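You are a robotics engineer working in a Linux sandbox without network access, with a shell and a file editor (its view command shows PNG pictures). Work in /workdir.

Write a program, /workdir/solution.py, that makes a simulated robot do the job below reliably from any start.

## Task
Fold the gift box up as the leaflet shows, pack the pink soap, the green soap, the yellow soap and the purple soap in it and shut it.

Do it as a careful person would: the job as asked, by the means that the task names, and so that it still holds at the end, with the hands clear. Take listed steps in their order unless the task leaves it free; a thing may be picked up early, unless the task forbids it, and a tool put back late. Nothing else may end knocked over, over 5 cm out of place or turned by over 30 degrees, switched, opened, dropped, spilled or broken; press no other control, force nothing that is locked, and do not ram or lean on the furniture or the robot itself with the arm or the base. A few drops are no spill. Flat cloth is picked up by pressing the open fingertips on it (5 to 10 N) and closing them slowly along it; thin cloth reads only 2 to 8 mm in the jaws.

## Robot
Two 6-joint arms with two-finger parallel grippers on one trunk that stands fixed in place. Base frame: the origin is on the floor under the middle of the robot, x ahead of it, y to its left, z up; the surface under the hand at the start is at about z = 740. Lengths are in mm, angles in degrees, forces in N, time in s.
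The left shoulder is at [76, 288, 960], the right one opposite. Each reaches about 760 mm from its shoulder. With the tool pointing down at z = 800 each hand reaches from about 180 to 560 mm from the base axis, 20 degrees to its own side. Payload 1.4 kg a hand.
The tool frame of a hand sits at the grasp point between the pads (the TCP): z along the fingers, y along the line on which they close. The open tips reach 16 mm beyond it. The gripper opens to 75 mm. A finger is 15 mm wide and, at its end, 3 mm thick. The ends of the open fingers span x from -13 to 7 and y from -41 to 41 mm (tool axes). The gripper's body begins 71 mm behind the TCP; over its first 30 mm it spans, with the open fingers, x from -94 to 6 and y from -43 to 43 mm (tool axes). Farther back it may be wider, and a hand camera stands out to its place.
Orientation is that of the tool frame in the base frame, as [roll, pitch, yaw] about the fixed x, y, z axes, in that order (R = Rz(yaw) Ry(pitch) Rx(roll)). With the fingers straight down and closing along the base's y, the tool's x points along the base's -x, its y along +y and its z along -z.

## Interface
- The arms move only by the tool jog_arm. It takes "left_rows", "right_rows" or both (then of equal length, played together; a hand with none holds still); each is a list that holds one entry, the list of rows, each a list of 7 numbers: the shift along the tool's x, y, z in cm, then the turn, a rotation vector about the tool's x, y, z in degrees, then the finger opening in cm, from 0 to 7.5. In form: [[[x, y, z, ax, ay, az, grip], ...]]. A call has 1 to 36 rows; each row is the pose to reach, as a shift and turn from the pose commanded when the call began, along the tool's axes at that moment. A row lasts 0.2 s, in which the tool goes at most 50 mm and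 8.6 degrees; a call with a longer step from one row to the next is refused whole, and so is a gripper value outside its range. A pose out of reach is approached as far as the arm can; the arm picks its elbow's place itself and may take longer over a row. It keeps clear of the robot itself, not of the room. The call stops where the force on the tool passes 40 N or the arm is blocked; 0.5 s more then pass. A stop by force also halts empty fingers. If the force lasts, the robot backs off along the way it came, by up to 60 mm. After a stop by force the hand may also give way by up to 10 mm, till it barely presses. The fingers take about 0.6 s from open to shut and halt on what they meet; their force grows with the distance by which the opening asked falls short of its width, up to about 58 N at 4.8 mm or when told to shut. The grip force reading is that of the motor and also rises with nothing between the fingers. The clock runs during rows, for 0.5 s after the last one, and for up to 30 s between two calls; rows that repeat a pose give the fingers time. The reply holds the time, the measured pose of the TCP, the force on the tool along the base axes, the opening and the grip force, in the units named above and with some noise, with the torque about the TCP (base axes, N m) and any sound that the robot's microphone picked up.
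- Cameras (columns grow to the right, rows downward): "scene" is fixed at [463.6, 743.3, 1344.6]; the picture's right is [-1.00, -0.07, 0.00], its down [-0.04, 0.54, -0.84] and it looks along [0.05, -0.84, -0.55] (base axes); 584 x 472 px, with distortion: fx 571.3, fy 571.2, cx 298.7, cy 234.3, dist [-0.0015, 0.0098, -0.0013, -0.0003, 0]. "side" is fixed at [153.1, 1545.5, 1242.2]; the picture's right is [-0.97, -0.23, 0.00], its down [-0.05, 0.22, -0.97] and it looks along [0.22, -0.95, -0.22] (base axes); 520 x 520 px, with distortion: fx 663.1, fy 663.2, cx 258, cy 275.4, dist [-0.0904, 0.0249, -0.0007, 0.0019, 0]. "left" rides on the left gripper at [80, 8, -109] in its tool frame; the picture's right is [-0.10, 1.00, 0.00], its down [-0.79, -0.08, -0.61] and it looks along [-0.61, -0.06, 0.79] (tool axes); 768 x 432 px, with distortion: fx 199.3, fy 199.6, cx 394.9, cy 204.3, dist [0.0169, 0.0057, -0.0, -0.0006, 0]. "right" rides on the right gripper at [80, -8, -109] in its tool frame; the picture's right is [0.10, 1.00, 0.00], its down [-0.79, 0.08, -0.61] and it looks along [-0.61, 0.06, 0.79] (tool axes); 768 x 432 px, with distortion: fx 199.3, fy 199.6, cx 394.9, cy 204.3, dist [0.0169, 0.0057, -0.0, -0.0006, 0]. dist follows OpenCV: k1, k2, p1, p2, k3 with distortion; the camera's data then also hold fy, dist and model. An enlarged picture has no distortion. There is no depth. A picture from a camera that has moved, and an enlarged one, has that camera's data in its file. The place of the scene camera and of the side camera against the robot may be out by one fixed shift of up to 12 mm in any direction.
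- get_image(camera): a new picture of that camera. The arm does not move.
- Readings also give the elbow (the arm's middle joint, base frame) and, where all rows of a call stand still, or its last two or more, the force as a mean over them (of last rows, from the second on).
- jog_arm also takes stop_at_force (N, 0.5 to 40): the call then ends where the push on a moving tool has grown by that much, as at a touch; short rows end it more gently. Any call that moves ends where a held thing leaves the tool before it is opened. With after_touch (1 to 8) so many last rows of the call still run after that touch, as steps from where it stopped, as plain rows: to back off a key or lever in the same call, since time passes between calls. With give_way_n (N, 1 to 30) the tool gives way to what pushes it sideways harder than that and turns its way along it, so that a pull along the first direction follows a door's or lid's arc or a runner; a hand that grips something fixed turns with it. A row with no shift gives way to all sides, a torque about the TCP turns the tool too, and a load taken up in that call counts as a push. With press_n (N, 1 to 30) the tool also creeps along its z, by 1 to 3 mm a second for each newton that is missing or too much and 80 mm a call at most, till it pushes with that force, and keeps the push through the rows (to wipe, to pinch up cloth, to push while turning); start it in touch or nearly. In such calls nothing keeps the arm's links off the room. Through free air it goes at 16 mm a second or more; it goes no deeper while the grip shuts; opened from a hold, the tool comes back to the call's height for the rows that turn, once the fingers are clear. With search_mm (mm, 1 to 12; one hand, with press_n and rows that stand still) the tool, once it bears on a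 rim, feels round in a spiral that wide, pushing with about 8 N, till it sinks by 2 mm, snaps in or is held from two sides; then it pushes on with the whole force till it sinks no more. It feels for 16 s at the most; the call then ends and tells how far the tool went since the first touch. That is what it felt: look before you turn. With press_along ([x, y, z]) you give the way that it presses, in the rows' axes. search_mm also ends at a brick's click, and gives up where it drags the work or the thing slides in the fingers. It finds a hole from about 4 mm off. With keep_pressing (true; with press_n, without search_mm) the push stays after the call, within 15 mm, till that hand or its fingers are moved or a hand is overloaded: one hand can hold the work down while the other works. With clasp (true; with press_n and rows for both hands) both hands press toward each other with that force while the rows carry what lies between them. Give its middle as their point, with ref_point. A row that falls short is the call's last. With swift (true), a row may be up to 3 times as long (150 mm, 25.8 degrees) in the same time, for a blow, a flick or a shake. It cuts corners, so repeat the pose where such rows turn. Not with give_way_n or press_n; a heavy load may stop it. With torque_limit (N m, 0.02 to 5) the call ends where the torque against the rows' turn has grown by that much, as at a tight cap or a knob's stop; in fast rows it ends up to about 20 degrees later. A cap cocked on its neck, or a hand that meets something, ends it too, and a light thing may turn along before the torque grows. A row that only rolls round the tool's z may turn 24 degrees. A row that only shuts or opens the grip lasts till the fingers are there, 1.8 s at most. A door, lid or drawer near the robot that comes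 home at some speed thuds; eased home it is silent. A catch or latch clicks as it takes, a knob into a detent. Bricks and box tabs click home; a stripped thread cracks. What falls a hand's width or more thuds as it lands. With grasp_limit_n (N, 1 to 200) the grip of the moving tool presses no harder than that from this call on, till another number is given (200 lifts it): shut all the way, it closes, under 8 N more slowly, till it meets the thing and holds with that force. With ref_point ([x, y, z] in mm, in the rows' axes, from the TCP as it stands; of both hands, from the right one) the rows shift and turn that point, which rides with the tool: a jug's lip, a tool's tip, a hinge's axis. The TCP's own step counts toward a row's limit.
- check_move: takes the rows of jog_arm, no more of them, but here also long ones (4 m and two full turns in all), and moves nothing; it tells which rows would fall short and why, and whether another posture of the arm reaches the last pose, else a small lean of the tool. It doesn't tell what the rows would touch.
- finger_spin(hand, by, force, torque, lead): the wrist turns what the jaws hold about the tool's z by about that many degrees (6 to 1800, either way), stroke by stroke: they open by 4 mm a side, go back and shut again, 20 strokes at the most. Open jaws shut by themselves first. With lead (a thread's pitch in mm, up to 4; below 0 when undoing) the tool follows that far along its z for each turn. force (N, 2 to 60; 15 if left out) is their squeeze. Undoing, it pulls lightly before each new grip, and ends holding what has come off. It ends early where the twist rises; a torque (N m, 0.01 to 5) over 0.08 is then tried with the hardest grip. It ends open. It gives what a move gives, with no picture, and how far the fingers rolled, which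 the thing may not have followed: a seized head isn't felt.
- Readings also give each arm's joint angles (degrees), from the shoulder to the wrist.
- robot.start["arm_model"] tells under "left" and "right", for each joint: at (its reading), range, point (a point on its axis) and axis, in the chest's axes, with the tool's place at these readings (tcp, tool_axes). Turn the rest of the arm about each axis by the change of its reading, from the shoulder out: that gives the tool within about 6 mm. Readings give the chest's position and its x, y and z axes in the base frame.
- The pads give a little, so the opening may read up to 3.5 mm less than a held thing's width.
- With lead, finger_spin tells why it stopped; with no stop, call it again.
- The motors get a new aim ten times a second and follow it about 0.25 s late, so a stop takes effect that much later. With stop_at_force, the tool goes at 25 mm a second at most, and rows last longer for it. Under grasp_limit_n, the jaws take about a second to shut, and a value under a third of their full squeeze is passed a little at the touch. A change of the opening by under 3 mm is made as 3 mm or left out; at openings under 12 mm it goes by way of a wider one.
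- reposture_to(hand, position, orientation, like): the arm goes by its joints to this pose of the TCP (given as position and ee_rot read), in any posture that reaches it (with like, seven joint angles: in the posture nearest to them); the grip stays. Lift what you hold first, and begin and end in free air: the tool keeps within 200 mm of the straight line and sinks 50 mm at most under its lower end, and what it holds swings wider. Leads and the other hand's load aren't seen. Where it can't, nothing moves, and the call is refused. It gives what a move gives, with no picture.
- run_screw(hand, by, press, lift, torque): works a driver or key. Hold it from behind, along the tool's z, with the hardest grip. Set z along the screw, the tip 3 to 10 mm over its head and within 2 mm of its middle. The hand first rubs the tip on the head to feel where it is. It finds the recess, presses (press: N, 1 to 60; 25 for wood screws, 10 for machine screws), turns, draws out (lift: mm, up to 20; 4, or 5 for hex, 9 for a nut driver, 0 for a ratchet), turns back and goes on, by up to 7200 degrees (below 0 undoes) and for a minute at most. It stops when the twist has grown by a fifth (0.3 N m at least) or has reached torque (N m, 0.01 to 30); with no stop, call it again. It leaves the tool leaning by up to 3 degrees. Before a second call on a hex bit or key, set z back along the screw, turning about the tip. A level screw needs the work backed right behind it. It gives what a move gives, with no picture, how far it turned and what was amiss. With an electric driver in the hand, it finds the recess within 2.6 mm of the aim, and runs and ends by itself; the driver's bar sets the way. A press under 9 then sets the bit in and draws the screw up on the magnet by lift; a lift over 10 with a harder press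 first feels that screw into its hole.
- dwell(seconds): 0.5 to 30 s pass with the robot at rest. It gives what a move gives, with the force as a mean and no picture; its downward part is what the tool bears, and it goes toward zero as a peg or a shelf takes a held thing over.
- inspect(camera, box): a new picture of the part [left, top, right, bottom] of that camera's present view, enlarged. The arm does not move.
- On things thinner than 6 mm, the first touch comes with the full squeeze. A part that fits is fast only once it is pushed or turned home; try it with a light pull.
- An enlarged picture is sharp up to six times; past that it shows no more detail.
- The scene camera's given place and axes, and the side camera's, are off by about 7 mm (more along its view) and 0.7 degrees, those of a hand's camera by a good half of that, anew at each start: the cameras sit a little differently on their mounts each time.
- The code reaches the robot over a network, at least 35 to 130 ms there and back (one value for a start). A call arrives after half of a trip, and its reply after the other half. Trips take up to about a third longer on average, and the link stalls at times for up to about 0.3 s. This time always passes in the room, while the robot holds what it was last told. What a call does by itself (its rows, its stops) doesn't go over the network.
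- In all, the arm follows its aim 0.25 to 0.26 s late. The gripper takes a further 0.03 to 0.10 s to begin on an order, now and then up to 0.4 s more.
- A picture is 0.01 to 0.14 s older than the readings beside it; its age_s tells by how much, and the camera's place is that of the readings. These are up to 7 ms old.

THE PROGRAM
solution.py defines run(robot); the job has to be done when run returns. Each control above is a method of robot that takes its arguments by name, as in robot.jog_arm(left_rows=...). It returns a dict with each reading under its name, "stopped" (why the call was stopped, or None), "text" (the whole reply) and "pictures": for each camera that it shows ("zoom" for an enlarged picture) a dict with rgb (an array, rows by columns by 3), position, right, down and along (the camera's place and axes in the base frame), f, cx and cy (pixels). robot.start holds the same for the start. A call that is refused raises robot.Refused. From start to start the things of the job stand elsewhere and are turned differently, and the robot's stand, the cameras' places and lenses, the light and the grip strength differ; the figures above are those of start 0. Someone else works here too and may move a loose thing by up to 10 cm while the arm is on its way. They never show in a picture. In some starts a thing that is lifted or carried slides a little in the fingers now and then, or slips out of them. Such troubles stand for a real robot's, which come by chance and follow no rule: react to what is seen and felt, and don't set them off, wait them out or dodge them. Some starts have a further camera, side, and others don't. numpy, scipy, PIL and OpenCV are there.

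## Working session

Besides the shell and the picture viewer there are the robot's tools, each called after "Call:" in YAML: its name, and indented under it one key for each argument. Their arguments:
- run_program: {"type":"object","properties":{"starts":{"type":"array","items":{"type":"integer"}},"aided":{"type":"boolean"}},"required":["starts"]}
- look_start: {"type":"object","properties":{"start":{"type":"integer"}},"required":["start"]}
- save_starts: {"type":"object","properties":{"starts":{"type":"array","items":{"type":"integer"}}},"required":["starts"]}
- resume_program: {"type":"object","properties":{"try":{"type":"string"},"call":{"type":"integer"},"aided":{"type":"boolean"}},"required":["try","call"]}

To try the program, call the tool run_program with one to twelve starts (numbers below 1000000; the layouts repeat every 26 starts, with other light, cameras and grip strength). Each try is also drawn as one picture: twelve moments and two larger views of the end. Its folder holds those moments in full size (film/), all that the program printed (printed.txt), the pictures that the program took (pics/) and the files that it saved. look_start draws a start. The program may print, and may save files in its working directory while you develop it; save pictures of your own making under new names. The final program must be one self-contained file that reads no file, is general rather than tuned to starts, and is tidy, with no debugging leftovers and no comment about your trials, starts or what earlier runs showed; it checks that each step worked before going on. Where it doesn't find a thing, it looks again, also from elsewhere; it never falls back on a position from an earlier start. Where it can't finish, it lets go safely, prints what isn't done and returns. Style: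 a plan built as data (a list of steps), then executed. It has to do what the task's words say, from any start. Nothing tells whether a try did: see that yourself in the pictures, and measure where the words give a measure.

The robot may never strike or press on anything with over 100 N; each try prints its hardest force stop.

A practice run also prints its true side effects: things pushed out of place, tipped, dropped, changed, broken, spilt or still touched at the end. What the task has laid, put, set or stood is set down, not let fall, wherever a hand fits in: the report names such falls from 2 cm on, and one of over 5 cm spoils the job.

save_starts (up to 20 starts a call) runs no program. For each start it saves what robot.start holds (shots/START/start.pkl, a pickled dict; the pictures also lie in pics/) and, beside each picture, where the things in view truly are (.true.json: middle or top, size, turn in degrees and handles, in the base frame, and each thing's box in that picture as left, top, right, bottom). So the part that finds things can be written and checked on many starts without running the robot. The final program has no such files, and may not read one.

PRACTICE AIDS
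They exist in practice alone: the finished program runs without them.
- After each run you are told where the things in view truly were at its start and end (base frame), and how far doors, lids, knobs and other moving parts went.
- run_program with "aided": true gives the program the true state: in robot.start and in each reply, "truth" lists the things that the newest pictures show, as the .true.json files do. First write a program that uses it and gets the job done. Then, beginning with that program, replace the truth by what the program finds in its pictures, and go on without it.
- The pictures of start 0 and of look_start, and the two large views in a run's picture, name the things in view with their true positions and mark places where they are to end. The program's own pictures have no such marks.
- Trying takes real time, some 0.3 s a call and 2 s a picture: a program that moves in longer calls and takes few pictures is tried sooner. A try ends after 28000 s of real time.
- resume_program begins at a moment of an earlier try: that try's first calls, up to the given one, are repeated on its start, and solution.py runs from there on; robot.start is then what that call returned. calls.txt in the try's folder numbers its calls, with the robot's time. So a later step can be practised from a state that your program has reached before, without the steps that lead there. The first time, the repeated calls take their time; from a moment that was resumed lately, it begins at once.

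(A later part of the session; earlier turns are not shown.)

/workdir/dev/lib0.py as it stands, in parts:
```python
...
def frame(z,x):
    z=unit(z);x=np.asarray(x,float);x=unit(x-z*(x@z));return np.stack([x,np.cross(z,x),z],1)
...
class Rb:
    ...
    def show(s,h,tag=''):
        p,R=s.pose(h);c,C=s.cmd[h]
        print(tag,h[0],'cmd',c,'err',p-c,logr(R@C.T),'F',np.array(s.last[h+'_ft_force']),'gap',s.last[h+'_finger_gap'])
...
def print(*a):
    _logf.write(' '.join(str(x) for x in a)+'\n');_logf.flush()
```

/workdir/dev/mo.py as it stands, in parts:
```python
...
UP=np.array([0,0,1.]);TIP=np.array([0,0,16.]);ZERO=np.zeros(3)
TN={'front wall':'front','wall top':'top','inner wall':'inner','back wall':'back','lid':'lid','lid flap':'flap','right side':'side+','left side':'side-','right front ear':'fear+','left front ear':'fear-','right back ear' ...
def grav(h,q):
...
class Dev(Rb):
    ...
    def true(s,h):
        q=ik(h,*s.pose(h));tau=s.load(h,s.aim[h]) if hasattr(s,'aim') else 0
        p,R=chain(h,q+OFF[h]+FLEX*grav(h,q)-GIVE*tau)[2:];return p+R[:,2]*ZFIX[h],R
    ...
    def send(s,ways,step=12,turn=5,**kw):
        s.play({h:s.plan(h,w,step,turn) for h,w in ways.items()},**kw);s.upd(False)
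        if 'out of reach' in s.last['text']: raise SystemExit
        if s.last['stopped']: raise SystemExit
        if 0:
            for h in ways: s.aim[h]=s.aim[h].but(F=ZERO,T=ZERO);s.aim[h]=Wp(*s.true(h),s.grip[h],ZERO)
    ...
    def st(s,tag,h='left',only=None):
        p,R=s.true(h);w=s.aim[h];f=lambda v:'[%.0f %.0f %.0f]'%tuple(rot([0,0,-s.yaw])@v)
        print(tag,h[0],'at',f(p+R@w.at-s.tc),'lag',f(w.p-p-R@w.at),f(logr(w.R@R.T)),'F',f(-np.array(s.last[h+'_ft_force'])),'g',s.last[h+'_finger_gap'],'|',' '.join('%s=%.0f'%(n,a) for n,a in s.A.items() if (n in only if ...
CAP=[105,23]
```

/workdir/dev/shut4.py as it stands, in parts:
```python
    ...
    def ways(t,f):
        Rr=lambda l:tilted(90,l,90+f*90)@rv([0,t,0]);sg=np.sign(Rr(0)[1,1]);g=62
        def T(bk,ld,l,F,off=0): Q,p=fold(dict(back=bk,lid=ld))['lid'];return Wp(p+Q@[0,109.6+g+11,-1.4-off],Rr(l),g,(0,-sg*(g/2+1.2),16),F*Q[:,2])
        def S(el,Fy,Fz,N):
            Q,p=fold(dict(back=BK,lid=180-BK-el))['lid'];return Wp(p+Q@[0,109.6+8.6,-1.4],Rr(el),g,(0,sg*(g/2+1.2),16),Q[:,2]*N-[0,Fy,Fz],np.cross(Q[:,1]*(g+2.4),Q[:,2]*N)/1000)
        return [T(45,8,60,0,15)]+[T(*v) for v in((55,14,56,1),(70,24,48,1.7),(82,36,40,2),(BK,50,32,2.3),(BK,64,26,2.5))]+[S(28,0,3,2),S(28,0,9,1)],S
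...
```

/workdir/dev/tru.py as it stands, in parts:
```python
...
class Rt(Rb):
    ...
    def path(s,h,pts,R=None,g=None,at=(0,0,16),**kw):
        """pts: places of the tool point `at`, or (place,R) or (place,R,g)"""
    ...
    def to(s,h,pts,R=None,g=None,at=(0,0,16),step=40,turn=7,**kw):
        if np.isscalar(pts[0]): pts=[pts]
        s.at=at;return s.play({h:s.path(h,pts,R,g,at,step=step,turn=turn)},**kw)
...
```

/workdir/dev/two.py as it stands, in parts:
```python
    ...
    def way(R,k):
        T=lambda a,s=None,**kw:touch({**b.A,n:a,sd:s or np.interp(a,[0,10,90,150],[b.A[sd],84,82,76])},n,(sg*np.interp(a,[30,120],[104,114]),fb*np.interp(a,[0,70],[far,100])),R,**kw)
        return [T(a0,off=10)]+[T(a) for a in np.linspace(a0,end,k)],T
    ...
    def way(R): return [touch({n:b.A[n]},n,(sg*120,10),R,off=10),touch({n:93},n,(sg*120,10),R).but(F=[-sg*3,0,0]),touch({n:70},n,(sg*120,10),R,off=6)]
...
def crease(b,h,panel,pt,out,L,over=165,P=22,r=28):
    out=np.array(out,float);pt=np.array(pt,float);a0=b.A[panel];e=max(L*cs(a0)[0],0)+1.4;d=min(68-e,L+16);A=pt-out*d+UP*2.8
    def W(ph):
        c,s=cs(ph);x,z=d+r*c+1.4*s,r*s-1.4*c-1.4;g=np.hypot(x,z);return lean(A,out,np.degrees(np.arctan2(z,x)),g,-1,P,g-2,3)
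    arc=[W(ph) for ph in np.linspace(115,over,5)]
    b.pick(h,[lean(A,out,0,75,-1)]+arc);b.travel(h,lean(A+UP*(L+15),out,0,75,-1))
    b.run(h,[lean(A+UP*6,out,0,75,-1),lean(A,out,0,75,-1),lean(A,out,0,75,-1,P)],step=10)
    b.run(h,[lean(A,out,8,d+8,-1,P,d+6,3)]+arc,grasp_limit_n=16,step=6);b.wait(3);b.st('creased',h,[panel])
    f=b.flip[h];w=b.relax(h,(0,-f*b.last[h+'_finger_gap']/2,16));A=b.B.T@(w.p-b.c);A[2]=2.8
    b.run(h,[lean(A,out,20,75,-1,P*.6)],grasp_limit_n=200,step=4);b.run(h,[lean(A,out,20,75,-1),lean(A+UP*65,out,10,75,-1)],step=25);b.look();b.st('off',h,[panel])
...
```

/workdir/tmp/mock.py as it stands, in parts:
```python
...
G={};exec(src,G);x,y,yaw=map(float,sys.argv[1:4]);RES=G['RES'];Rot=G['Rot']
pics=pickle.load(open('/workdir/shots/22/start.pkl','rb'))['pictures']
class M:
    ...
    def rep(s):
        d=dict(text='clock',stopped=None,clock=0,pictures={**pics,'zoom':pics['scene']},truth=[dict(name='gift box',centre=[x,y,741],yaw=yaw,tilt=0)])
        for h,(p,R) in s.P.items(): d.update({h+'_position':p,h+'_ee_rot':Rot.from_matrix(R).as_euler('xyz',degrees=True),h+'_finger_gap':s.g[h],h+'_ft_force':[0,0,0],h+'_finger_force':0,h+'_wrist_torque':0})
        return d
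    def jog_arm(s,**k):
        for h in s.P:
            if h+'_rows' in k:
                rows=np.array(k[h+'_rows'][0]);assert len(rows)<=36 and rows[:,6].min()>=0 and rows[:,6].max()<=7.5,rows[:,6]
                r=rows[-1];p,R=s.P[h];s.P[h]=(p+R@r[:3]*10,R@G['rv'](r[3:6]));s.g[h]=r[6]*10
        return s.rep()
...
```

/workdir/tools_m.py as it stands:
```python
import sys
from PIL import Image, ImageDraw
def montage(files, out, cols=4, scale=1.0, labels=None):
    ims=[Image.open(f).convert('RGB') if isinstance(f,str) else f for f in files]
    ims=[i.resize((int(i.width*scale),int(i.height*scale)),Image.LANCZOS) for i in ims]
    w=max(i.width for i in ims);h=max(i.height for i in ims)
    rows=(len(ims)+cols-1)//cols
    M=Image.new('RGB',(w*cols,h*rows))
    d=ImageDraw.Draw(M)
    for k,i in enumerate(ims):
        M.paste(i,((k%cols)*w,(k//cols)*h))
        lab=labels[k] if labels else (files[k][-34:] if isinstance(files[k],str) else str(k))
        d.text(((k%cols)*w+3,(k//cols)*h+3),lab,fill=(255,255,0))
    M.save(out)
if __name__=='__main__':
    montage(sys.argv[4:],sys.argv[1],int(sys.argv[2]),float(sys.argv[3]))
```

```bash
mkdir -p /workdir/src; cd /workdir/src; cat > a_geometry.py <<'E'
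"""Fold a roll-end gift box, pack four soaps in it and shut it.

The flat blank serves as a target to calibrate both arms and the cameras. From then on a
hinged model of the box is fitted to the pictures before and after every move. PLAN, near
the end of this file, lists the steps. Each step says when it counts as done and in which
ways the hands could do it; the box is slid to a better place when none is in reach.

The joints are soft, so every pose that is asked for also names the force that the hand
is to exert there, and the command is placed that much beyond it.

Lengths are in mm, angles in degrees, forces in N and torques in N m. The box frame has
its origin under the middle of the base, x to the right side and y toward the lid.
"""
import itertools
from dataclasses import dataclass, field, replace
from functools import lru_cache

import cv2
import numpy as np
from scipy import ndimage, sparse
from scipy.optimize import least_squares
from scipy.sparse.csgraph import dijkstra
from scipy.spatial.transform import Rotation


class Setback(Exception):
    """A move did not go as planned; the step may be tried again."""


class Stuck(Exception):
    """The job cannot be carried on."""


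# ---------------------------------------------------------------- geometry

TABLE = 740.0
X, Y, UP = np.eye(3)
ZERO = np.zeros(3)
DOWN = np.diag([-1.0, 1.0, -1.0])  # tool axes with the fingers down, closing along y
TIP = np.array([0.0, 0.0, 16.0])  # the end of the fingers in the tool frame


def vec(*values):
    return np.array(values, float)


def norm(v):
    return np.linalg.norm(v, axis=-1)


def cos_sin(angle):
    return np.cos(np.radians(angle)), np.sin(np.radians(angle))


def rot(vector):
    """Rotation matrix of a rotation vector."""
    return cv2.Rodrigues(np.radians(np.asarray(vector, float)))[0]


def rotation_vector(matrix):
    return Rotation.from_matrix(matrix).as_rotvec(degrees=True)


def wrapped(angle):
    return (angle + 180) % 360 - 180


def tool_axes(fingers, closing):
    """Tool axes from the direction of the fingers and the line on which they close."""
    z = fingers / norm(fingers)
    y = closing - z * (closing @ z)
    y = y / norm(y)
    return np.stack([np.cross(y, z), y, z], axis=1)


def leaning(toward, lean, closing, tilt=0):
    """Axes of a hand that closes along one azimuth, with its top leaning toward another.

    tilt then swings it about its closing line.
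    """
    c, s = cos_sin(toward)
    return rot(vec(-s, c, 0) * lean) @ rot(UP * (closing - 90)) @ DOWN @ rot(Y * tilt)


def placement(pose):
    """Origin and axes of one or many poses (x, y, yaw) on the table."""
    pose = np.asarray(pose, float)
    c, s = cos_sin(pose[..., 2])
    zero = np.zeros_like(c)
    axes = np.stack([c, -s, zero, s, c, zero, zero, zero, zero + 1], -1)
    return pose * [1, 1, 0] + UP * TABLE, axes.reshape(c.shape + (3, 3))


@dataclass(frozen=True, eq=False)
class Aim:
    """A hand with its tool point `at` on `point`, exerting a force and a torque there."""
    point: np.ndarray
    axes: np.ndarray
    gap: float = 0.0
    at: np.ndarray = field(default_factory=TIP.copy)
    force: np.ndarray = field(default_factory=ZERO.copy)
    torque: np.ndarray = field(default_factory=ZERO.copy)

    @property
    def tcp(self):
        return self.point - self.axes @ self.at

    def but(self, **changes):
        return replace(self, **changes)

    def shifted(self, shift):
        return self.but(point=self.point + shift)

    def drawn_back(self, distance):
        return self.shifted(-distance * self.axes[:, 2])

    def unloaded(self):
        return self.but(force=ZERO, torque=ZERO)

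    def placed(self, origin, axes):
        """The same aim seen from outside the frame that it was given in."""
        return Aim(origin + axes @ self.point, axes @ self.axes, self.gap, self.at,
                   axes @ self.force, axes @ self.torque)

    def flipped(self, flip=True):
        """The same fingertips with the hand turned half round."""
        signs = vec(-1, -1, 1) if flip else 1
        return self.but(axes=self.axes * signs, at=self.at * signs)

    def toward(self, other, part):
        def mix(name):
            return getattr(self, name) * (1 - part) + getattr(other, name) * part

        axes = self.axes @ rot(rotation_vector(self.axes.T @ other.axes) * part)
        gap = mix('gap') if other.gap else 0.0
        return Aim(mix('point'), axes, gap, mix('at'), mix('force'), mix('torque'))
E
cat > b_arms.py <<'E'


# ---------------------------------------------------------------- arms

LIMITS = np.array([[-148, 173], [-88, 118], [22, 175], [-88, 88], [2, 178], [-118, 118]])
UPPER_ARM, FOREARM, WRIST_LINK, ELBOW_BEND = 264.0, 252.3, 74.2, 13.76
WRIST = vec(-44.2, 0, -166.1)  # the wrist's middle in the tool frame
SERVO_GIVE = np.degrees(1 / vec(78, 78, 78, 10.5, 10.5, 10.5))  # degrees per N m, as read
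HIDDEN_GIVE = vec(0.05, 0.05, 0.05, 0.7, 0.6, 0.5)  # degrees per N m that no reading shows
USUAL_SAG = vec(0, 0, -0.1, 0.7, 0.6, 0)  # the same for the arm's own weight
USUAL_BAND = vec(0.12, 0.36, 0.4, 0.28, 0.16, 0.16)  # how far friction leaves a joint short
MAX_LEAD, MAX_TWIST = 105.0, 23.0  # a command farther from the hand reads as a blocked arm
TRUNK = 170.0  # the hands stay ahead of this x
COMFORT = 12.0  # spare degrees, or spare pairs of mm, beyond which no pose is preferred

# Corners of a hand's body and camera in the tool frame.
HULL = np.array([(x, side * width, z) for side in (-1, 1) for x, width, z in (
    (102, 25, -90), (102, 25, -130), (-94, 55, -71), (8, 55, -71), (-44, 40, -200))], float)


def hand_balls(gap):
    """Balls (x, y, z, radius) that cover a hand, in the tool frame."""
    fingers = [(x, y + gap / 2, z, r) for x, y, z, r in (
        (0, 1, 8, 8), (-11, 3, -12, 17), (-24, 7, -38, 27), (-68, 8, -66, 24), (-14, 8, -66, 22))]
    paired = fingers + [(-72, 30, -84, 22), (-14, 30, -84, 22)]
    single = [(-44, 0, -120, 40), (-44, 0, -166, 44), (30, 0, -115, 20), (80, 0, -109, 30)]
    return np.array([(x, side * y, z, r) for x, y, z, r in paired for side in (-1, 1)] + single)


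def placed_balls(aim):
    balls = hand_balls(aim.gap)
    return np.c_[balls[:, :3] @ aim.axes.T + aim.tcp, balls[:, 3]]


def apart(first, second):
    """The distance between two sets of balls."""
    centres = norm(first[:, None, :3] - second[None, :, :3])
    return (centres - first[:, None, 3] - second[None, :, 3]).min()


class Arm:
    """One arm's kinematics, its calibration and what it was last told."""

    def __init__(self, name, start):
        self.name = name
        self.side = 1 if name == 'right' else -1
        self.base = vec(60, -300 * self.side, 960)
        self.offset, self.sag, self.mount = np.zeros(6), USUAL_SAG, np.zeros(6)
        self.band, self.heading = USUAL_BAND, np.zeros(6)
        self.read(start)
        eye, axes = camera_pose(start['pictures'][name])
        tcp, tool = self.reading
        self.camera = tool.T @ (eye - tcp), tool.T @ axes
        self.aim = Aim(tcp, tool, self.gap, ZERO)
        self.resume()

    def read(self, reply):
        tool = Rotation.from_euler('xyz', reply[self.name + '_ee_rot'], degrees=True)
        self.reading = vec(*reply[self.name + '_position']), tool.as_matrix()
        self.joints = self.inverse(*self.reading)
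        self.gap = min(75.0, max(0.0, reply[self.name + '_finger_gap']))
        self.push = -vec(*reply[self.name + '_ft_force'])

    def resume(self):
        """Go on from where the hand is, after the robot has dropped its command."""
        self.command, self.trim = self.reading, np.zeros(6)
        self.aim = self.aim.unloaded()
        self.aim = self.actual().but(gap=self.gap)

    def forward(self, joints):
        """Joint points, joint axes, TCP and tool axes for one or many sets of joint angles."""
        q = np.radians(joints)[..., None]
        yaw = self.side * q[..., 0, :]
        out, across = np.cos(yaw) * X + np.sin(yaw) * Y, np.cos(yaw) * Y - np.sin(yaw) * X

        def along(pitch):
            return np.sin(pitch) * out + np.cos(pitch) * UP

        pitch = q[..., 1, :] + q[..., 2, :] + q[..., 3, :]
        shoulder = self.base + 20 * out
        elbow = shoulder + UPPER_ARM * along(q[..., 1, :])
        fore = elbow + FOREARM * along(q[..., 1, :] + q[..., 2, :] - np.radians(ELBOW_BEND))
        wrist = fore + WRIST_LINK * along(pitch)
        unrolled = along(pitch + np.pi / 2)
        z = along(pitch) * np.sin(q[..., 4, :]) + self.side * across * np.cos(q[..., 4, :])
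        roll = self.side * q[..., 5, :]
        x = unrolled * np.cos(roll) + np.cross(z, unrolled) * np.sin(roll)
        tool = np.stack([x, np.cross(z, x), z], -1)
        points = np.stack([shoulder - 20 * out, shoulder, elbow, fore, wrist, wrist], -2)
        axes = np.stack([self.side * UP + 0 * out, across, across, across,
                         self.side * unrolled, self.side * z], -2)
        return points, axes, wrist - tool @ WRIST, tool

    def inverse(self, tcp, tool):
        """Elbow-up joint angles; out of reach, the elbow's angle falls below its limit."""
        wrist = tcp + tool @ WRIST - self.base
        yaw = np.arctan2(wrist[..., 1], wrist[..., 0])
        c, s = np.cos(yaw), np.sin(yaw)
        z = tool[..., 2]
        pitch = np.arctan2(z[..., 0] * c + z[..., 1] * s, z[..., 2]) % (2 * np.pi)
        sideways = np.arcsin(np.clip(z[..., 1] * c - z[..., 0] * s, -1, 1))
        out = norm(wrist[..., :2]) - 20 - WRIST_LINK * np.sin(pitch)
        up = wrist[..., 2] - WRIST_LINK * np.cos(pitch)
        fold = (out ** 2 + up ** 2 - UPPER_ARM ** 2 - FOREARM ** 2) / (2 * UPPER_ARM * FOREARM)
        bend = np.arccos(np.clip(fold, -1, 1))
        shoulder = np.arctan2(out, up) - np.arctan2(FOREARM * np.sin(bend),
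                                                    UPPER_ARM + FOREARM * np.cos(bend))
        elbow = bend + np.radians(ELBOW_BEND) - np.maximum(fold - 1, 0)
        unrolled = np.stack([np.cos(pitch) * c, np.cos(pitch) * s, -np.sin(pitch)], -1)
        roll = np.arctan2((np.cross(unrolled, tool[..., 0]) * z).sum(-1),
                          (unrolled * tool[..., 0]).sum(-1))
        return np.degrees(np.stack([self.side * yaw, shoulder, elbow, pitch - shoulder - elbow,
                                    np.pi / 2 - self.side * sideways, self.side * roll], -1))

    def weight(self, joints):
        """The torque of the arm's own weight at each joint."""
        points, axes, tcp, tool = self.forward(joints)
        upper, fore, wrist = np.moveaxis((points[..., 1:4, :] + points[..., 2:5, :]) / 2, -2, 0)
        torque = 0
        for last, middle, newtons in ((1, upper, 11.8), (2, fore, 9.3), (3, wrist, 4.4),
                                      (5, tcp + tool @ vec(-44, 0, -110), 8.8)):
            moment = np.cross(middle[..., None, :] - points, -UP * newtons / 1000)
            torque = torque + (moment * axes).sum(-1) * (np.arange(6) <= last)
        return torque

    def load(self, joints, aim):
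        """The joint torques with which the hand exerts an aim's force and torque."""
        points, axes, _, _ = self.forward(joints)
        moment = np.cross(aim.point[..., None, :] - points, aim.force[..., None, :]) / 1000
        return ((moment + aim.torque[..., None, :]) * axes).sum(-1)

    def true_pose(self, joints, load=0):
        """Where the tool truly is when the joints read so."""
        return self.forward(joints + self.offset + self.sag * self.weight(joints)
                            - HIDDEN_GIVE * load)[2:]

    def true_camera(self, joints, load=0):
        tcp, tool = self.true_pose(joints, load)
        eye, axes = self.camera
        return tcp + tool @ (eye + self.mount[:3]), tool @ rot(self.mount[3:]) @ axes

    def actual(self, at=None):
        """The present aim, moved to where the hand has truly got to."""
        tcp, tool = self.true_pose(self.joints, self.load(self.joints, self.aim))
        at = self.aim.at if at is None else at
        return self.aim.but(point=tcp + tool @ at, axes=tool, at=at)

    def spare(self, aim):
        """How well one or many aims suit the arm: the least of its margins, at most COMFORT."""
        joints = self.inverse(aim.tcp, aim.axes)
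        states = [(joints - self.offset, aim.tcp, aim.axes)]
        margins = [np.full(joints.shape[:-1], COMFORT)]
        if aim.force.any():
            told = joints + self.load(joints, aim) * (SERVO_GIVE + HIDDEN_GIVE)
            states.append((told - self.offset, *self.forward(told)[2:]))
            margins.append((MAX_LEAD + 8 - norm(states[1][1] - aim.tcp)) / 2)
        for angles, tcp, tool in states:
            margins.append(np.minimum(angles - LIMITS[:, 0], LIMITS[:, 1] - angles).min(-1))
            margins.append((tcp[..., 0] + (tool[..., 0, :] @ HULL.T).min(-1) - TRUNK) / 2)
        return np.min(margins, axis=0)

    def balls(self, aim):
        """Balls that cover the whole arm at an aim."""
        points = self.forward(self.inverse(aim.tcp, aim.axes))[0]
        links = [(*(points[link] + (points[link + 1] - points[link]) * k / count), radius)
                 for link, radius, count in ((1, 44, 6), (2, 40, 6), (3, 46, 2))
                 for k in range(count)]
        return np.vstack([links, placed_balls(aim)])

    def joints_at(self, aim):
        """What the joints read at an aim, and the torques they bear there."""
        joints = self.inverse(aim.tcp, aim.axes)
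        load = self.load(joints, aim)
        return joints - self.offset - self.sag * self.weight(joints) + HIDDEN_GIVE * load, load

    def commands(self, way, step, turn):
        """Poses to command, one a row, that take the hand through the aims of a way."""
        poses = []
        before, _ = self.joints_at(self.aim.unloaded())
        for goal in way:
            start = self.aim
            count = max(1, norm(goal.point - start.tcp - start.axes @ goal.at) / step,
                        norm(rotation_vector(start.axes.T @ goal.axes)) / turn,
                        norm(goal.force - start.force) / 7,
                        abs(goal.gap - start.gap) / step / 1.2 if goal.gap else 0)
            for part in np.linspace(0, 1, int(np.ceil(count)) + 1)[1:]:
                aim = start.toward(goal, part)
                free, _ = self.joints_at(aim.unloaded())
                if np.minimum(free - LIMITS[:, 0], LIMITS[:, 1] - free).min() < -6:
                    raise Setback(f'a pose is out of reach of the {self.name} arm')
                self.heading = np.where(abs(free - before) > 0.03, np.sign(free - before),
                                        self.heading)
                before = free
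                lead = self.load(free + self.offset, aim) * (SERVO_GIVE + HIDDEN_GIVE)
                (here, there), (tool, turned) = self.forward(np.stack([free, free + lead]))[2:]
                lead /= max(1, norm(there - here) / MAX_LEAD,
                            norm(rotation_vector(tool.T @ turned)) / MAX_TWIST)
                told = free + lead + self.band * self.heading + self.trim
                told = np.clip(told, LIMITS[:, 0] - 1, LIMITS[:, 1] + 1)
                poses.append((*self.forward(told)[2:], aim.gap))
            self.aim = goal
        return self.within_row_limits(poses)

    def within_row_limits(self, poses):
        rows = []
        tcp, tool = self.command
        for next_tcp, next_tool, gap in poses:
            turn = rotation_vector(tool.T @ next_tool)
            count = int(max(norm(next_tcp - tcp) / 47, norm(turn) / 8.2)) + 1
            rows += [(tcp + (next_tcp - tcp) * k / count, tool @ rot(turn * k / count), gap)
                     for k in range(1, count + 1)]
            tcp, tool = next_tcp, next_tool
        return rows


class Body:
    """The robot's two arms, moved by aims in the base frame."""

    def __init__(self, robot):
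        self.robot = robot
        self.arms = [Arm(name, robot.start) for name in ('left', 'right')]
        self.clicks = 0

    def other(self, arm):
        return self.arms[arm is self.arms[0]]

    def take_in(self, reply):
        for arm in self.arms:
            arm.read(reply)
        heard = reply['text'].partition('heard:')[2].partition('\n')[0]
        self.clicks += heard.count('click')
        dev.reply(self, reply)  #D

    def wait(self, seconds):
        self.take_in(self.robot.dwell(seconds=seconds))

    def move(self, ways, step=12, turn=5, **options):
        """Take the hands through their ways together, by so many mm and degrees a row."""
        aims = {arm: arm.aim for arm in ways}
        try:
            rows = {arm: arm.commands(way, step, turn) for arm, way in ways.items()}
        except Setback:
            for arm in ways:
                arm.aim = aims[arm]
            raise
        length = max(map(len, rows.values()))
        for first in range(0, length, 36):
            for arm, poses in rows.items():
                part = (poses + poses[-1:] * (length - len(poses)))[first:first + 36]
                tcp, tool = arm.command
                options[arm.name + '_rows'] = [[
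                    [*(tool.T @ (p - tcp) / 10).tolist(), *rotation_vector(tool.T @ r).tolist(),
                     float(np.clip(gap, 0, 75)) / 10] for p, r, gap in part]]
                arm.command = part[-1][:2]
            reply = self.robot.jog_arm(**options)
            self.take_in(reply)
            if reply['stopped'] or 'out of reach' in reply['text']:
                for arm in ways:
                    arm.resume()
                raise Setback(f"the arm stopped ({reply['stopped'] or 'out of reach'})")

    def settle(self, arm):
        """In free air, correct the command by what friction and sag have left over."""
        for _ in range(3):
            wanted, _ = arm.joints_at(arm.aim)
            arm.trim = arm.trim + np.clip(wanted - arm.joints, -3, 3)
            if norm(arm.actual().point - arm.aim.point) < 2:
                return
            self.move({arm: [arm.aim] * 2})
E
cat > c_box.py <<'E'


# ---------------------------------------------------------------- the box

CARD = 2.8
RIM = 51.0  # the height of the rolled front wall


def mirrored(outline):
    return [(-x, y) for x, y in outline[::-1]]


def symmetric(half):
    return half + mirrored(half)


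SIDE = [(86.5, -59), (134.7, -59), (134.7, 59), (86.5, 59)]
FRONT_EAR = [(89.9, -59), (89.9, -118.7), (122.9, -118.7), (132.8, -98.7), (132.8, -59)]
BACK_EAR = [(132.8, 59), (132.8, 94.1), (122.9, 113.8), (89.9, 113.8), (89.9, 59)]
WING = [(82, 116.4), (89.5, 117.8), (97.9, 123), (106.2, 131.8), (114.2, 144.1),
        (122.2, 160.4), (122.2, 201), (82, 216.8)]
SLOT = [(29.3, -57.6), (29.3, -53.1), (66, -53.1), (66, -57.6)]

# name: (the panel it hangs on, a point of its crease, the crease's axis, its flat outline)
PANELS = {
    'base': (None, ZERO, X, symmetric([(86.5, -61.6), (86.5, 61.6)])),
    'front wall': ('base', -61.6 * Y, -X, symmetric([(88.1, -110.3), (88.1, -66), (86.6, -61.6)])),
    'wall top': ('front wall', -109.7 * Y, -X, symmetric([(83.7, -116.5), (84, -110.3)])),
    'inner wall': ('wall top', -116.5 * Y, -X, symmetric([
        (31, -163.5), (32.8, -166.5), (63.6, -166.5), (65.3, -163.5), (81, -163.5),
        (83.7, -116.5)])),
    'back wall': ('base', 61.6 * Y, X, symmetric([(86.6, 61.6), (86.6, 110.6)])),
    'lid': ('back wall', 109.6 * Y, X, symmetric([(83, 110.6), (83, 223.6)])),
    'flap': ('lid', 222.6 * Y, X, symmetric([(77.3, 223.6), (65.7, 262.9)])),
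    'right side': ('base', 86.5 * X, -Y, SIDE),
    'left side': ('base', -86.5 * X, Y, mirrored(SIDE)),
    'right front ear': ('right side', -58.3 * Y, -X, FRONT_EAR),
    'left front ear': ('left side', -58.3 * Y, -X, mirrored(FRONT_EAR)),
    'right back ear': ('right side', 58.1 * Y, X, BACK_EAR),
    'left back ear': ('left side', 58.1 * Y, X, mirrored(BACK_EAR)),
    'right wing': ('lid', 81.9 * X, -Y, WING),
    'left wing': ('lid', -81.9 * X, Y, mirrored(WING)),
}
NAMES = list(PANELS)
INDEX = {name: k for k, name in enumerate(NAMES)}
OUTLINES = [np.array([(x, y, 0) for x, y in panel[3]]) for panel in PANELS.values()]
CREASE_POINTS = np.array([panel[1] for panel in PANELS.values()])
CREASE_AXES = np.array([panel[2] for panel in PANELS.values()])


def ancestry():
    """Which creases (columns) move each panel (rows)."""
    moved = np.zeros((len(NAMES), len(NAMES)), bool)
    for k, (parent, *_) in enumerate(PANELS.values()):
        if parent:
            moved[k] = moved[INDEX[parent]]
            moved[k, k] = True
    return moved


def blank_chart():
    """The panel at each quarter millimetre of the flat blank, or -1."""
    chart = np.full((2400, 1200), -1, np.int16)
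    for k, outline in enumerate(OUTLINES):
        cv2.fillPoly(chart, [np.rint(outline[:, :2] * 4 + [600, 1200]).astype(np.int32)], k)
    return chart


MOVED_BY = ancestry()
CHART = blank_chart()


def panel_at(flat):
    column = np.clip(flat[..., 0] * 4 + 600.5, 0, 1199).astype(int)
    return CHART[np.clip(flat[..., 1] * 4 + 1200.5, 0, 2399).astype(int), column]


def edge_samples(spacing=4.0):
    """Points along all edges: their panel, flat place, outward direction and neighbour."""
    slots = [(0, np.array([(x, y, 0) for x, y in slot])) for slot in (SLOT, mirrored(SLOT))]
    samples = []
    for k, outline in [*enumerate(OUTLINES), *slots]:
        for start, end in zip(outline, np.roll(outline, -1, axis=0)):
            length = norm(end - start)
            along = (end - start) / length
            out = np.cross(along, UP)
            count = int((length - 1) / spacing)
            for part in (np.arange(count) + 0.5) / max(count, 1):
                point = start + along * (1.5 + part * (length - 3))
                beyond = int(panel_at(point + out * 1.2))
                samples.append((k, point, out, -1 if beyond == k else beyond))
    return [np.array(column) for column in zip(*samples)]


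EDGE_PANEL, EDGE_POINT, EDGE_OUT, EDGE_NEIGHBOUR = edge_samples()


def folded(angles):
    """Axes and origin of each panel in the box frame; flat points lie in the card's middle."""
    axes, origins = [np.eye(3)], [UP * CARD / 2]
    for name in NAMES[1:]:
        parent, point, axis, _ = PANELS[name]
        turn = rot(axis * angles.get(name, 0.0))
        axes.append(axes[INDEX[parent]] @ turn)
        origins.append(origins[INDEX[parent]] + axes[INDEX[parent]] @ (point - turn @ point))
    return np.array(axes), np.array(origins)


def panel_frame(angles, name):
    axes, origins = folded(angles)
    return axes[INDEX[name]], origins[INDEX[name]]


@dataclass(frozen=True, eq=False)
class Box:
    """Where the box lies (x, y, yaw) and how far each crease is folded."""
    pose: np.ndarray
    angles: dict

    def bent(self, angles):
        return Box(self.pose, {**self.angles, **angles})

    def panels(self):
        origin, turn = placement(self.pose)
        axes, origins = folded(self.angles)
        return turn @ axes, origins @ turn.T + origin

    def edges(self):
        axes, origins = self.panels()
        return np.einsum('nij,nj->ni', axes[EDGE_PANEL], EDGE_POINT) + origins[EDGE_PANEL]

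    def distance(self, other):
        """How far the card's farthest points lie from where they do at the other pose."""
        shift = self.pose - other.pose
        return norm(shift[:2]) + 3 * abs(wrapped(shift[2]))
E
```

```text
(no output)
```

```bash
cd /workdir/src; cat > d_vision.py <<'E'


# ---------------------------------------------------------------- seeing the box

EVERY_EDGE = np.ones(len(EDGE_PANEL), bool)
CORNERS = np.vstack(OUTLINES)
CORNER_PANEL = np.repeat(np.arange(len(NAMES)), [len(outline) for outline in OUTLINES])
CORNER_STARTS = np.cumsum([len(outline) for outline in OUTLINES])[:-1]
SHRINK = 3  # silhouettes are compared in pictures this much smaller


def camera_pose(picture):
    u, _, v = np.linalg.svd(np.stack([picture[key] for key in ('right', 'down', 'along')], 1))
    return vec(*picture['position']), u @ v


def sample(image, pixels, outside=0):
    grid = np.asarray(pixels, np.float32)
    values = cv2.remap(image, grid.reshape(-1, 1, 2) if grid.ndim == 2 else grid, None,
                       cv2.INTER_LINEAR, borderValue=outside)
    return values.reshape(grid.shape[:-1] + image.shape[2:])


class Camera:
    """A pinhole camera at a place in the base frame."""

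    def __init__(self, picture, eye, axes):
        self.eye, self.axes = eye, axes
        self.focal = vec(picture['f'], picture.get('fy', picture['f']))
        self.centre = vec(picture['cx'], picture['cy'])
        self.size = vec(*picture['rgb'].shape[1::-1])

    def depth(self, points):
        return (points - self.eye) @ self.axes[:, 2]

    def pixels(self, points):
        local = (points - self.eye) @ self.axes
        flat = local[..., :2] / np.maximum(local[..., 2:], 10)
        return np.clip(flat * self.focal + self.centre, -9000, 9000)

    def on_level(self, pixels, height):
        """Where the rays through some pixels meet a level plane."""
        rays = (pixels - self.centre) / self.focal @ self.axes[:, :2].T + self.axes[:, 2]
        return self.eye + rays * (height - self.eye[2]) / np.minimum(rays[..., 2:], -1e-3)


class View(Camera):
    """A straightened picture with the robot masked out.

    slack is by how many mm and degrees its camera may lie off the given place.
    """

    def __init__(self, picture, eye, axes, balls, slack):
        super().__init__(picture, eye, axes)
        self.slack = np.repeat(slack, 3)
        rgb = picture['rgb'].astype(np.float32)
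        self.clear = np.ones(rgb.shape[:2], np.float32)
        if 'dist' in picture:
            lens = np.diag([*self.focal, 1])
            lens[:2, 2] = self.centre
            maps = cv2.initUndistortRectifyMap(lens, vec(*picture['dist']), None, lens,
                                               rgb.shape[1::-1], cv2.CV_32FC1)
            rgb = cv2.remap(rgb, *maps, cv2.INTER_CUBIC)
            self.clear = cv2.remap(self.clear, *maps, cv2.INTER_NEAREST)
        self.mask_out(balls)
        self.rgb = cv2.GaussianBlur(np.maximum(rgb, 0), (0, 0), 0.7)
        red, green, blue = np.moveaxis(self.rgb, 2, 0)
        level = cv2.blur(cv2.dilate(red, np.ones((9, 9), np.uint8)), (5, 5)) + 25
        self.shades = np.dstack([np.maximum((red - green) / level, -0.06), red / level,
                                 cv2.erode(self.clear, np.ones((3, 3), np.uint8))])
        pink = (red - green - np.maximum(green - blue, 0)) / (red + 25)
        self.pink = cv2.resize(np.clip((pink - 0.07) / 0.07, -1, 1) * self.clear, None,
                               fx=1 / SHRINK, fy=1 / SHRINK, interpolation=cv2.INTER_AREA)

    def mask_out(self, balls):
        turn = np.radians(np.arange(0, 360, 30))[:, None]
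        for *middle, radius in balls:
            ray = middle - self.eye
            if norm(ray) > 1.5 * radius and self.depth(vec(*middle)) > -radius / 2:
                x, y, _ = tool_axes(ray, self.axes @ vec(0.8, 0.6, 0)).T
                rim = self.pixels(middle + (1.1 * radius + 3) * (np.cos(turn) * x + np.sin(turn) * y))
                cv2.fillConvexPoly(self.clear, cv2.convexHull(rim.astype(np.int32)), 0)

    def silhouette(self, panels):
        axes, origins = panels
        corners = np.einsum('nij,nj->ni', axes[CORNER_PANEL], CORNERS) + origins[CORNER_PANEL]
        pixels = np.rint(((self.pixels(corners) + 0.5) / SHRINK - 0.5) * 8).astype(np.int32)
        mask = np.zeros(self.pink.shape, np.uint8)
        for outline in np.split(pixels, CORNER_STARTS):
            cv2.fillPoly(mask, [outline], 1, shift=3)
        return mask

    def overlap(self, panels):
        """The pink less the other area within the box's outline, in units of 150 square mm."""
        pixel = SHRINK * (self.eye[2] - TABLE) / max(0.5, -self.axes[2, 2]) / self.focal[0]
        return self.pink[self.silhouette(panels) > 0].sum() * pixel ** 2 / 150

    def hidden(self, panels, points, own):
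        axes, origins = panels
        eye = np.einsum('kji,kj->ki', axes, self.eye - origins)[:, None]
        rays = (points - self.eye) @ axes
        part = (np.sign(eye[..., 2]) * CARD / 2 - eye[..., 2]) / (rays[..., 2] + 1e-9)
        panel = np.arange(len(NAMES))[:, None]
        covers = panel_at(eye + rays * part[..., None]) == panel
        before = (part > 0) & (part < 1 - 2.5 / norm(points - self.eye))
        return (covers & before & (panel != own)).any(0)

    def edges(self, panels, chosen, reach, steps):
        """Look for the chosen edges of the box within `reach` mm of where they should be.

        For each edge point in sight this gives its index, its place, the direction across it,
        the pixels per mm there, and how far off and how clearly an edge shows.
        """
        axes, origins = panels
        height = ((self.eye - origins) * axes[:, :, 2]).sum(1)
        face = np.sign(height)
        crease = EDGE_NEIGHBOUR >= 0
        index = np.flatnonzero(chosen & (~crease | (face[EDGE_PANEL] < face[EDGE_NEIGHBOUR])))
        panel = EDGE_PANEL[index]
        flat = EDGE_POINT[index] + EDGE_OUT[index] * crease[index, None] * 0.8
        flat[:, 2] = face[panel] * CARD / 2
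        points = np.einsum('nij,nj->ni', axes[panel], flat) + origins[panel]
        out = np.einsum('nij,nj->ni', axes[panel], EDGE_OUT[index])
        across = np.cross(points - self.eye, np.cross(axes[panel, :, 2], out))
        across *= (np.sign((across * out).sum(1)) / norm(across))[:, None]
        pixels, normals = self.pixels(points), across @ self.axes[:, :2] / self.focal
        scale = 1 / (np.maximum(self.depth(points), 1) * norm(normals) + 1e-9)
        normals /= norm(normals)[:, None] + 1e-9
        keep = (self.depth(points) > 20) & (abs(height[panel]) > 0.12 * norm(points - self.eye))
        keep &= ((pixels > 2) & (pixels < self.size - 3)).all(1)
        if keep.any():
            keep[keep] = sample(self.clear, pixels[keep]) > 0.99
            keep[keep] = ~self.hidden(panels, points[keep], panel[keep])
        if reach > 7 and keep.any():
            beyond = pixels[keep, None] + (normals * scale[:, None])[keep, None] * [[6], [reach]]
            keep[keep] = ~sample(self.silhouette(panels), beyond / SHRINK).any(1)
        if not keep.any():
            return None
        pixels, normals, scale = pixels[keep, None], normals[keep, None], scale[keep]
        span = np.maximum(reach * scale, 1.5)[:, None]
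        places = np.linspace(-1, 1, 2 * steps + 1)
        half = np.maximum(1.0, span / steps)
        inner, outer = (sample(self.shades, pixels + normals * (span * places + d)[..., None])
                        for d in (-half, half))
        fall = inner - outer
        strength = np.maximum(fall[..., 0], 0.35 * abs(fall[..., 1]))
        strength *= (inner[..., 0] > 0.06) & (np.minimum(inner[..., 2], outer[..., 2]) > 0.99)
        best = (strength * (1 - 0.15 * places ** 2)).argmax(1)
        clarity = np.minimum(strength[np.arange(len(best)), best] / 0.11, 1)
        return index[keep], points[keep], across[keep], scale, places[best] * span[:, 0] / scale, clarity


def likeness(box, views, chosen=EVERY_EDGE):
    """How well the pictures bear a box out, by its outline and by the chosen edges."""
    panels, total = box.panels(), 0.0
    for view in views:
        total += view.overlap(panels)
        found = view.edges(panels, chosen, 1.6, 2) if chosen.any() else None
        if found:
            total += (found[-1] - 0.4).sum()
    return total


def support(box, views):
    """For each panel, how many of its edge points should be in sight and how many show."""
    due, shown = np.zeros((2, len(NAMES)))
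    for view in views:
        found = view.edges(box.panels(), EVERY_EDGE, 1.6, 3)
        if found:
            np.add.at(due, EDGE_PANEL[found[0]], 1)
            np.add.at(shown, EDGE_PANEL[found[0]], found[-1] > 0.55)
    return due, shown


def slid(box, views, step):
    """Slide and turn a box until its outline covers the most pink."""
    def value(pose):
        moved = Box(pose, box.angles)
        return likeness(moved, views, ~EVERY_EDGE) - 0.1 * moved.distance(box)

    moves = np.vstack([np.eye(3), -np.eye(3)]) * [1, 1, 0.4]
    pose, best = box.pose, value(box.pose)
    while step > 2:
        values = [value(pose + move * step) for move in moves]
        if max(values) > best:
            pose, best = pose + moves[np.argmax(values)] * step, max(values)
        else:
            step /= 2
    return Box(pose, box.angles)


def searched(angles, views):
    """The likeliest places of a box anywhere on the table."""
    boxes = [Box(vec(*pose), angles) for pose in itertools.product(
        range(260, 720, 65), range(-150, 450, 65), range(-180, 180, 30))]
    boxes.sort(key=lambda box: -likeness(box, views, ~EVERY_EDGE))
    boxes = [slid(box, views, 24) for box in boxes[:10]]
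    return sorted(boxes, key=lambda box: -likeness(box, views, ~EVERY_EDGE))


def edges_of(names):
    """The edges that move with any of these creases."""
    return MOVED_BY[:, [INDEX[name] for name in names]].any(1)[EDGE_PANEL]


def refined(box, views, reaches, pose_slack=30.0, angle_slack=6.0, chosen=EVERY_EDGE):
    """Fit the box, and each camera within its slack, to the edges in the pictures.

    The cameras are moved in place. Also gives the information matrix of the last camera.
    """
    count = 3 + len(NAMES)
    slack = np.concatenate([[pose_slack] * 3, [angle_slack] * len(NAMES),
                            *(view.slack for view in views)])
    total = np.zeros(len(slack))
    for reach in reaches:
        axes, origins = panels = box.panels()
        hinge_axes = np.einsum('kij,kj->ki', axes, CREASE_AXES) * np.pi / 180
        hinges = np.einsum('kij,kj->ki', axes, CREASE_POINTS) + origins
        rows, misses, noises = [np.zeros((0, len(slack)))], [[]], [[]]
        for k, view in enumerate(views):
            found = view.edges(panels, chosen, reach, 14)
            if found:
                index, points, across, scale, miss, _ = (part[found[-1] > 0.5] for part in found)
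                row = np.zeros((len(index), len(slack)))
                row[:, :2] = across[:, :2]
                row[:, 2] = np.cross(points - origins[0], across)[:, 2] * np.pi / 180
                swing = np.cross(hinge_axes, points[:, None] - hinges)
                row[:, 3:count] = (swing * across[:, None]).sum(2) * MOVED_BY[EDGE_PANEL[index]]
                row[:, count + 6 * k:][:, :6] = -np.c_[
                    across, np.cross(points - view.eye, across) * np.pi / 180]
                rows.append(row)
                misses.append(miss)
                noises.append(np.hypot(0.4 / scale, 0.2 + reach / 8))
        rows, misses, noises = map(np.concatenate, (rows, misses, noises))
        change = np.zeros(len(slack))
        for width in (4, 2.5, 2):
            weights = 1 / (1 + ((misses - rows @ change) / noises / width) ** 2) ** 2 / noises ** 2 / 4
            information = rows.T @ (rows * weights[:, None])
            change = np.linalg.solve(information + np.diag(slack ** -2.0),
                                     rows.T @ (weights * misses) - total / slack ** 2)
        total += change
        box = Box(box.pose + change[:3], {name: box.angles.get(name, 0.0) + turn
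                                          for name, turn in zip(NAMES, change[3:])})
        for view, shift in zip(views, change[count:].reshape(-1, 6)):
            view.eye, view.axes = view.eye + shift[:3], rot(shift[3:]) @ view.axes
    return box, information[-6:, -6:]


def swept(box, views, name):
    """Try every angle of one crease. Also tells by how much the best beats all unlike it."""
    angles = np.arange(0, 131, 3.0)
    chosen = edges_of([name])
    values = np.array([likeness(box.bent({name: angle}), views, chosen) for angle in angles])
    values -= np.minimum(abs(angles - box.angles[name]) / 12, 3)
    best = angles[values.argmax()]
    return box.bent({name: best}), values.max() - values[abs(angles - best) > 14].max()
E
cd /workdir; cat > tmp/pre2.py <<'E'
import glob,pickle,json,time,sys
class _D:
    def __getattr__(s,n): return lambda *a,**k:None
dev=_D()
for f in sorted(glob.glob('/workdir/src/[a-y]_*.py')): exec(compile(open(f).read(),f,'exec'))
np.set_printoptions(suppress=True,precision=1,linewidth=200)
sys.path.insert(0,'/workdir')
from tools_m import montage
from PIL import Image
def overlay(view,box,k=1):
    im=(255*(np.clip(view.rgb,0,255)/255)**.8).astype(np.uint8);im[view.clear<.5]=im[view.clear<.5]//2+np.array([0,0,70],np.uint8)
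    im=cv2.resize(im,None,fx=k,fy=k)
    f=view.edges(box.panels(),EVERY_EDGE,1.6,3) if box is not None else None
    if f:
        for u,c in zip(view.pixels(f[1]),f[-1]): cv2.circle(im,tuple(np.round((u+.5)*k-.5).astype(int)),1,(0,255,0) if c>.55 else (255,0,0),-1)
    return Image.fromarray(im)
def truebox(truth):
    TN={'lid flap':'flap','right lid wing':'right wing','left lid wing':'left wing'}
    A={TN.get(t['name'][9:],t['name'][9:]):t['now'] for t in truth if 'now' in t and t['name'].startswith('gift')}
    P=[vec(*t['centre'][:2],t['yaw']) for t in truth if t['name']=='gift box']
    return Box(P[0] if P else None,A)
E
cat > tmp/t.py <<'E'
exec(open('/workdir/tmp/pre2.py').read())
FLAT={n:0. for n in NAMES};ims=[]
for s in range(26):
    st=pickle.load(open(f'shots/{s}/start.pkl','rb'));arms=[Arm(h,st) for h in('left','right')]
    T=truebox(sum((json.load(open(f))['things'] for f in glob.glob(f'shots/{s}/pics/*.true.json')),[]))
    balls=np.vstack([a.balls(a.aim) for a in arms]);t=time.time()
    V=[View(st['pictures'][c],*camera_pose(st['pictures'][c]),balls,sl) for c,sl in(('left',(10,3)),('right',(10,3)),('scene',(6,.6)))]
    b=searched(FLAT,V)[0];t1=time.time()-t;b2,_=refined(b,V,(40,25,15,10,6,4,3,2),angle_slack=.01);due,sh=support(b2,V)
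    # colours
    o=[]
    for v in V:
        m=cv2.erode(cv2.resize(v.silhouette(b2.panels()),v.rgb.shape[1::-1]),np.ones((7,7)))*v.clear>0;r,g,bl=np.moveaxis(v.rgb,2,0)
        pk=(r-g-np.maximum(g-bl,0))/(r+25);o+=list(np.percentile(pk[m],[3,50])*100) if m.sum()>50 else [0,0]
    print(s,b.pose-T.pose,b2.pose-T.pose,int(due.sum()),'%.2f %.1fs %.1fs'%(sh.sum()/due.sum(),t1,time.time()-t),np.array(o).round())
    if s in(4,12,18): ims+=[overlay(v,b2) for v in (V[0],V[2])]
montage(ims,'tmp/a.png',2,.8)
E
python3 tmp/t.py
```

```text
0 [-2. 19.  1.] [ 1.5 11.8  0.1] 1066 0.89 0.7s 0.7s [23. 26. 22. 24. 21. 24.]
1 [ 8. -5.  0.] [-2.4 -5.2 -0.5] 1065 0.80 0.7s 0.7s [19. 23. 20. 21.  3. 23.]
2 [-1.  -7.   0.4] [-7.   0.4  0.1] 1142 0.88 0.6s 0.7s [24. 26. 22. 25. 23. 26.]
3 [-1. -9.  1.] [ 2.4 -4.  -0.6] 1161 0.92 0.6s 0.7s [22. 24. 21. 23. 19. 26.]
4 [-1.   7.   1.2] [ 1.7 -5.4 -0.2] 1115 0.86 0.6s 0.7s [19. 23. 14. 23. 19. 23.]
5 [-3.  -5.  -0.6] [ 0.3 -4.  -0.2] 1097 0.86 0.6s 0.7s [20. 22. 20. 23. 20. 23.]
6 [-12.    6.    4.2] [-0.5 -1.6  0.5] 1108 0.90 0.6s 0.7s [18. 19. 22. 23. 21. 23.]
7 [3.  8.  1.2] [6.3 2.5 0.2] 1161 0.80 0.7s 0.8s [16. 19. 19. 22. 19. 21.]
8 [-6.   1.   1.4] [ 8.5 -1.6  0.5] 1202 0.92 0.7s 0.8s [18. 21. 21. 23. 20. 25.]
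9 [ 3. 13.  1.] [-0.6  3.9 -0.1] 1199 0.87 0.7s 0.8s [22. 24. 22. 25. 20. 23.]
10 [-24.   21.    2.6] [ 2.5  3.  -0.5] 1241 0.82 0.7s 0.8s [19. 21. 19. 21. 22. 24.]
11 [13.  19.   4.6] [ 2.3 10.8  0.3] 1146 0.77 0.7s 0.7s [21. 22. 21. 22. 20. 23.]
12 [ 11.  -20.    4.6] [ 1.9 -6.1  0.1] 939 0.84 0.7s 0.7s [17. 20. 17. 19. 19. 21.]
13 [ 3. 14.  1.] [ 4.3 -4.1 -0.2] 1117 0.85 0.7s 0.8s [11. 17. 19. 24. 21. 23.]
14 [  8.  -10.   -1.2] [5.5 2.6 0.3] 1114 0.90 0.7s 0.8s [19. 22. 19. 21. 18. 23.]
15 [-6.  12.  -1.6] [ 3.8  7.  -0.2] 1081 0.90 0.7s 0.7s [16. 19. 20. 23. 21. 24.]
16 [ 8.  -7.  -0.2] [-0.5 -2.5 -0.1] 1057 0.83 0.7s 0.7s [ 5. 10. 12. 18. 21. 24.]
17 [-7.  -2.  -0.2] [-1.6 -3.1 -0.6] 1147 0.84 0.7s 0.8s [21. 23. 24. 26. 24. 27.]
18 [-21.    9.    0.4] [3.  9.  0.1] 1008 0.68 0.7s 0.7s [19. 22. 20. 21. 15. 22.]
19 [7.  4.  4.8] [-2.3  7.   0.6] 957 0.84 0.7s 0.8s [18. 20. 19. 21. 22. 24.]
20 [8.  5.  0.6] [1.3 4.7 0. ] 1158 0.86 0.7s 0.7s [17. 21. 18. 20. 21. 24.]
21 [ -2.  -17.    1.2] [ 2.4 -8.4 -0.8] 1082 0.82 0.7s 0.8s [ 9. 16. 21. 23. 21. 23.]
22 [ 4.  -2.  -1.2] [ 2.2 -0.5 -0.2] 1178 0.86 0.8s 0.8s [20. 24. 15. 25. 20. 23.]
23 [1. 0. 0.] [-5.   0.7  0.3] 1093 0.84 0.7s 0.8s [21. 22. 21. 22. 20. 23.]
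24 [ 6.  -9.   2.6] [-7.4 -1.5 -0.3] 1011 0.89 0.7s 0.7s [ 9. 14.  9. 14. 21. 24.]
25 [-3.  -1.   1.8] [ 1.9 -2.9 -0.5] 1224 0.81 0.7s 0.7s [19. 22. 23. 25. 22. 23.]
```

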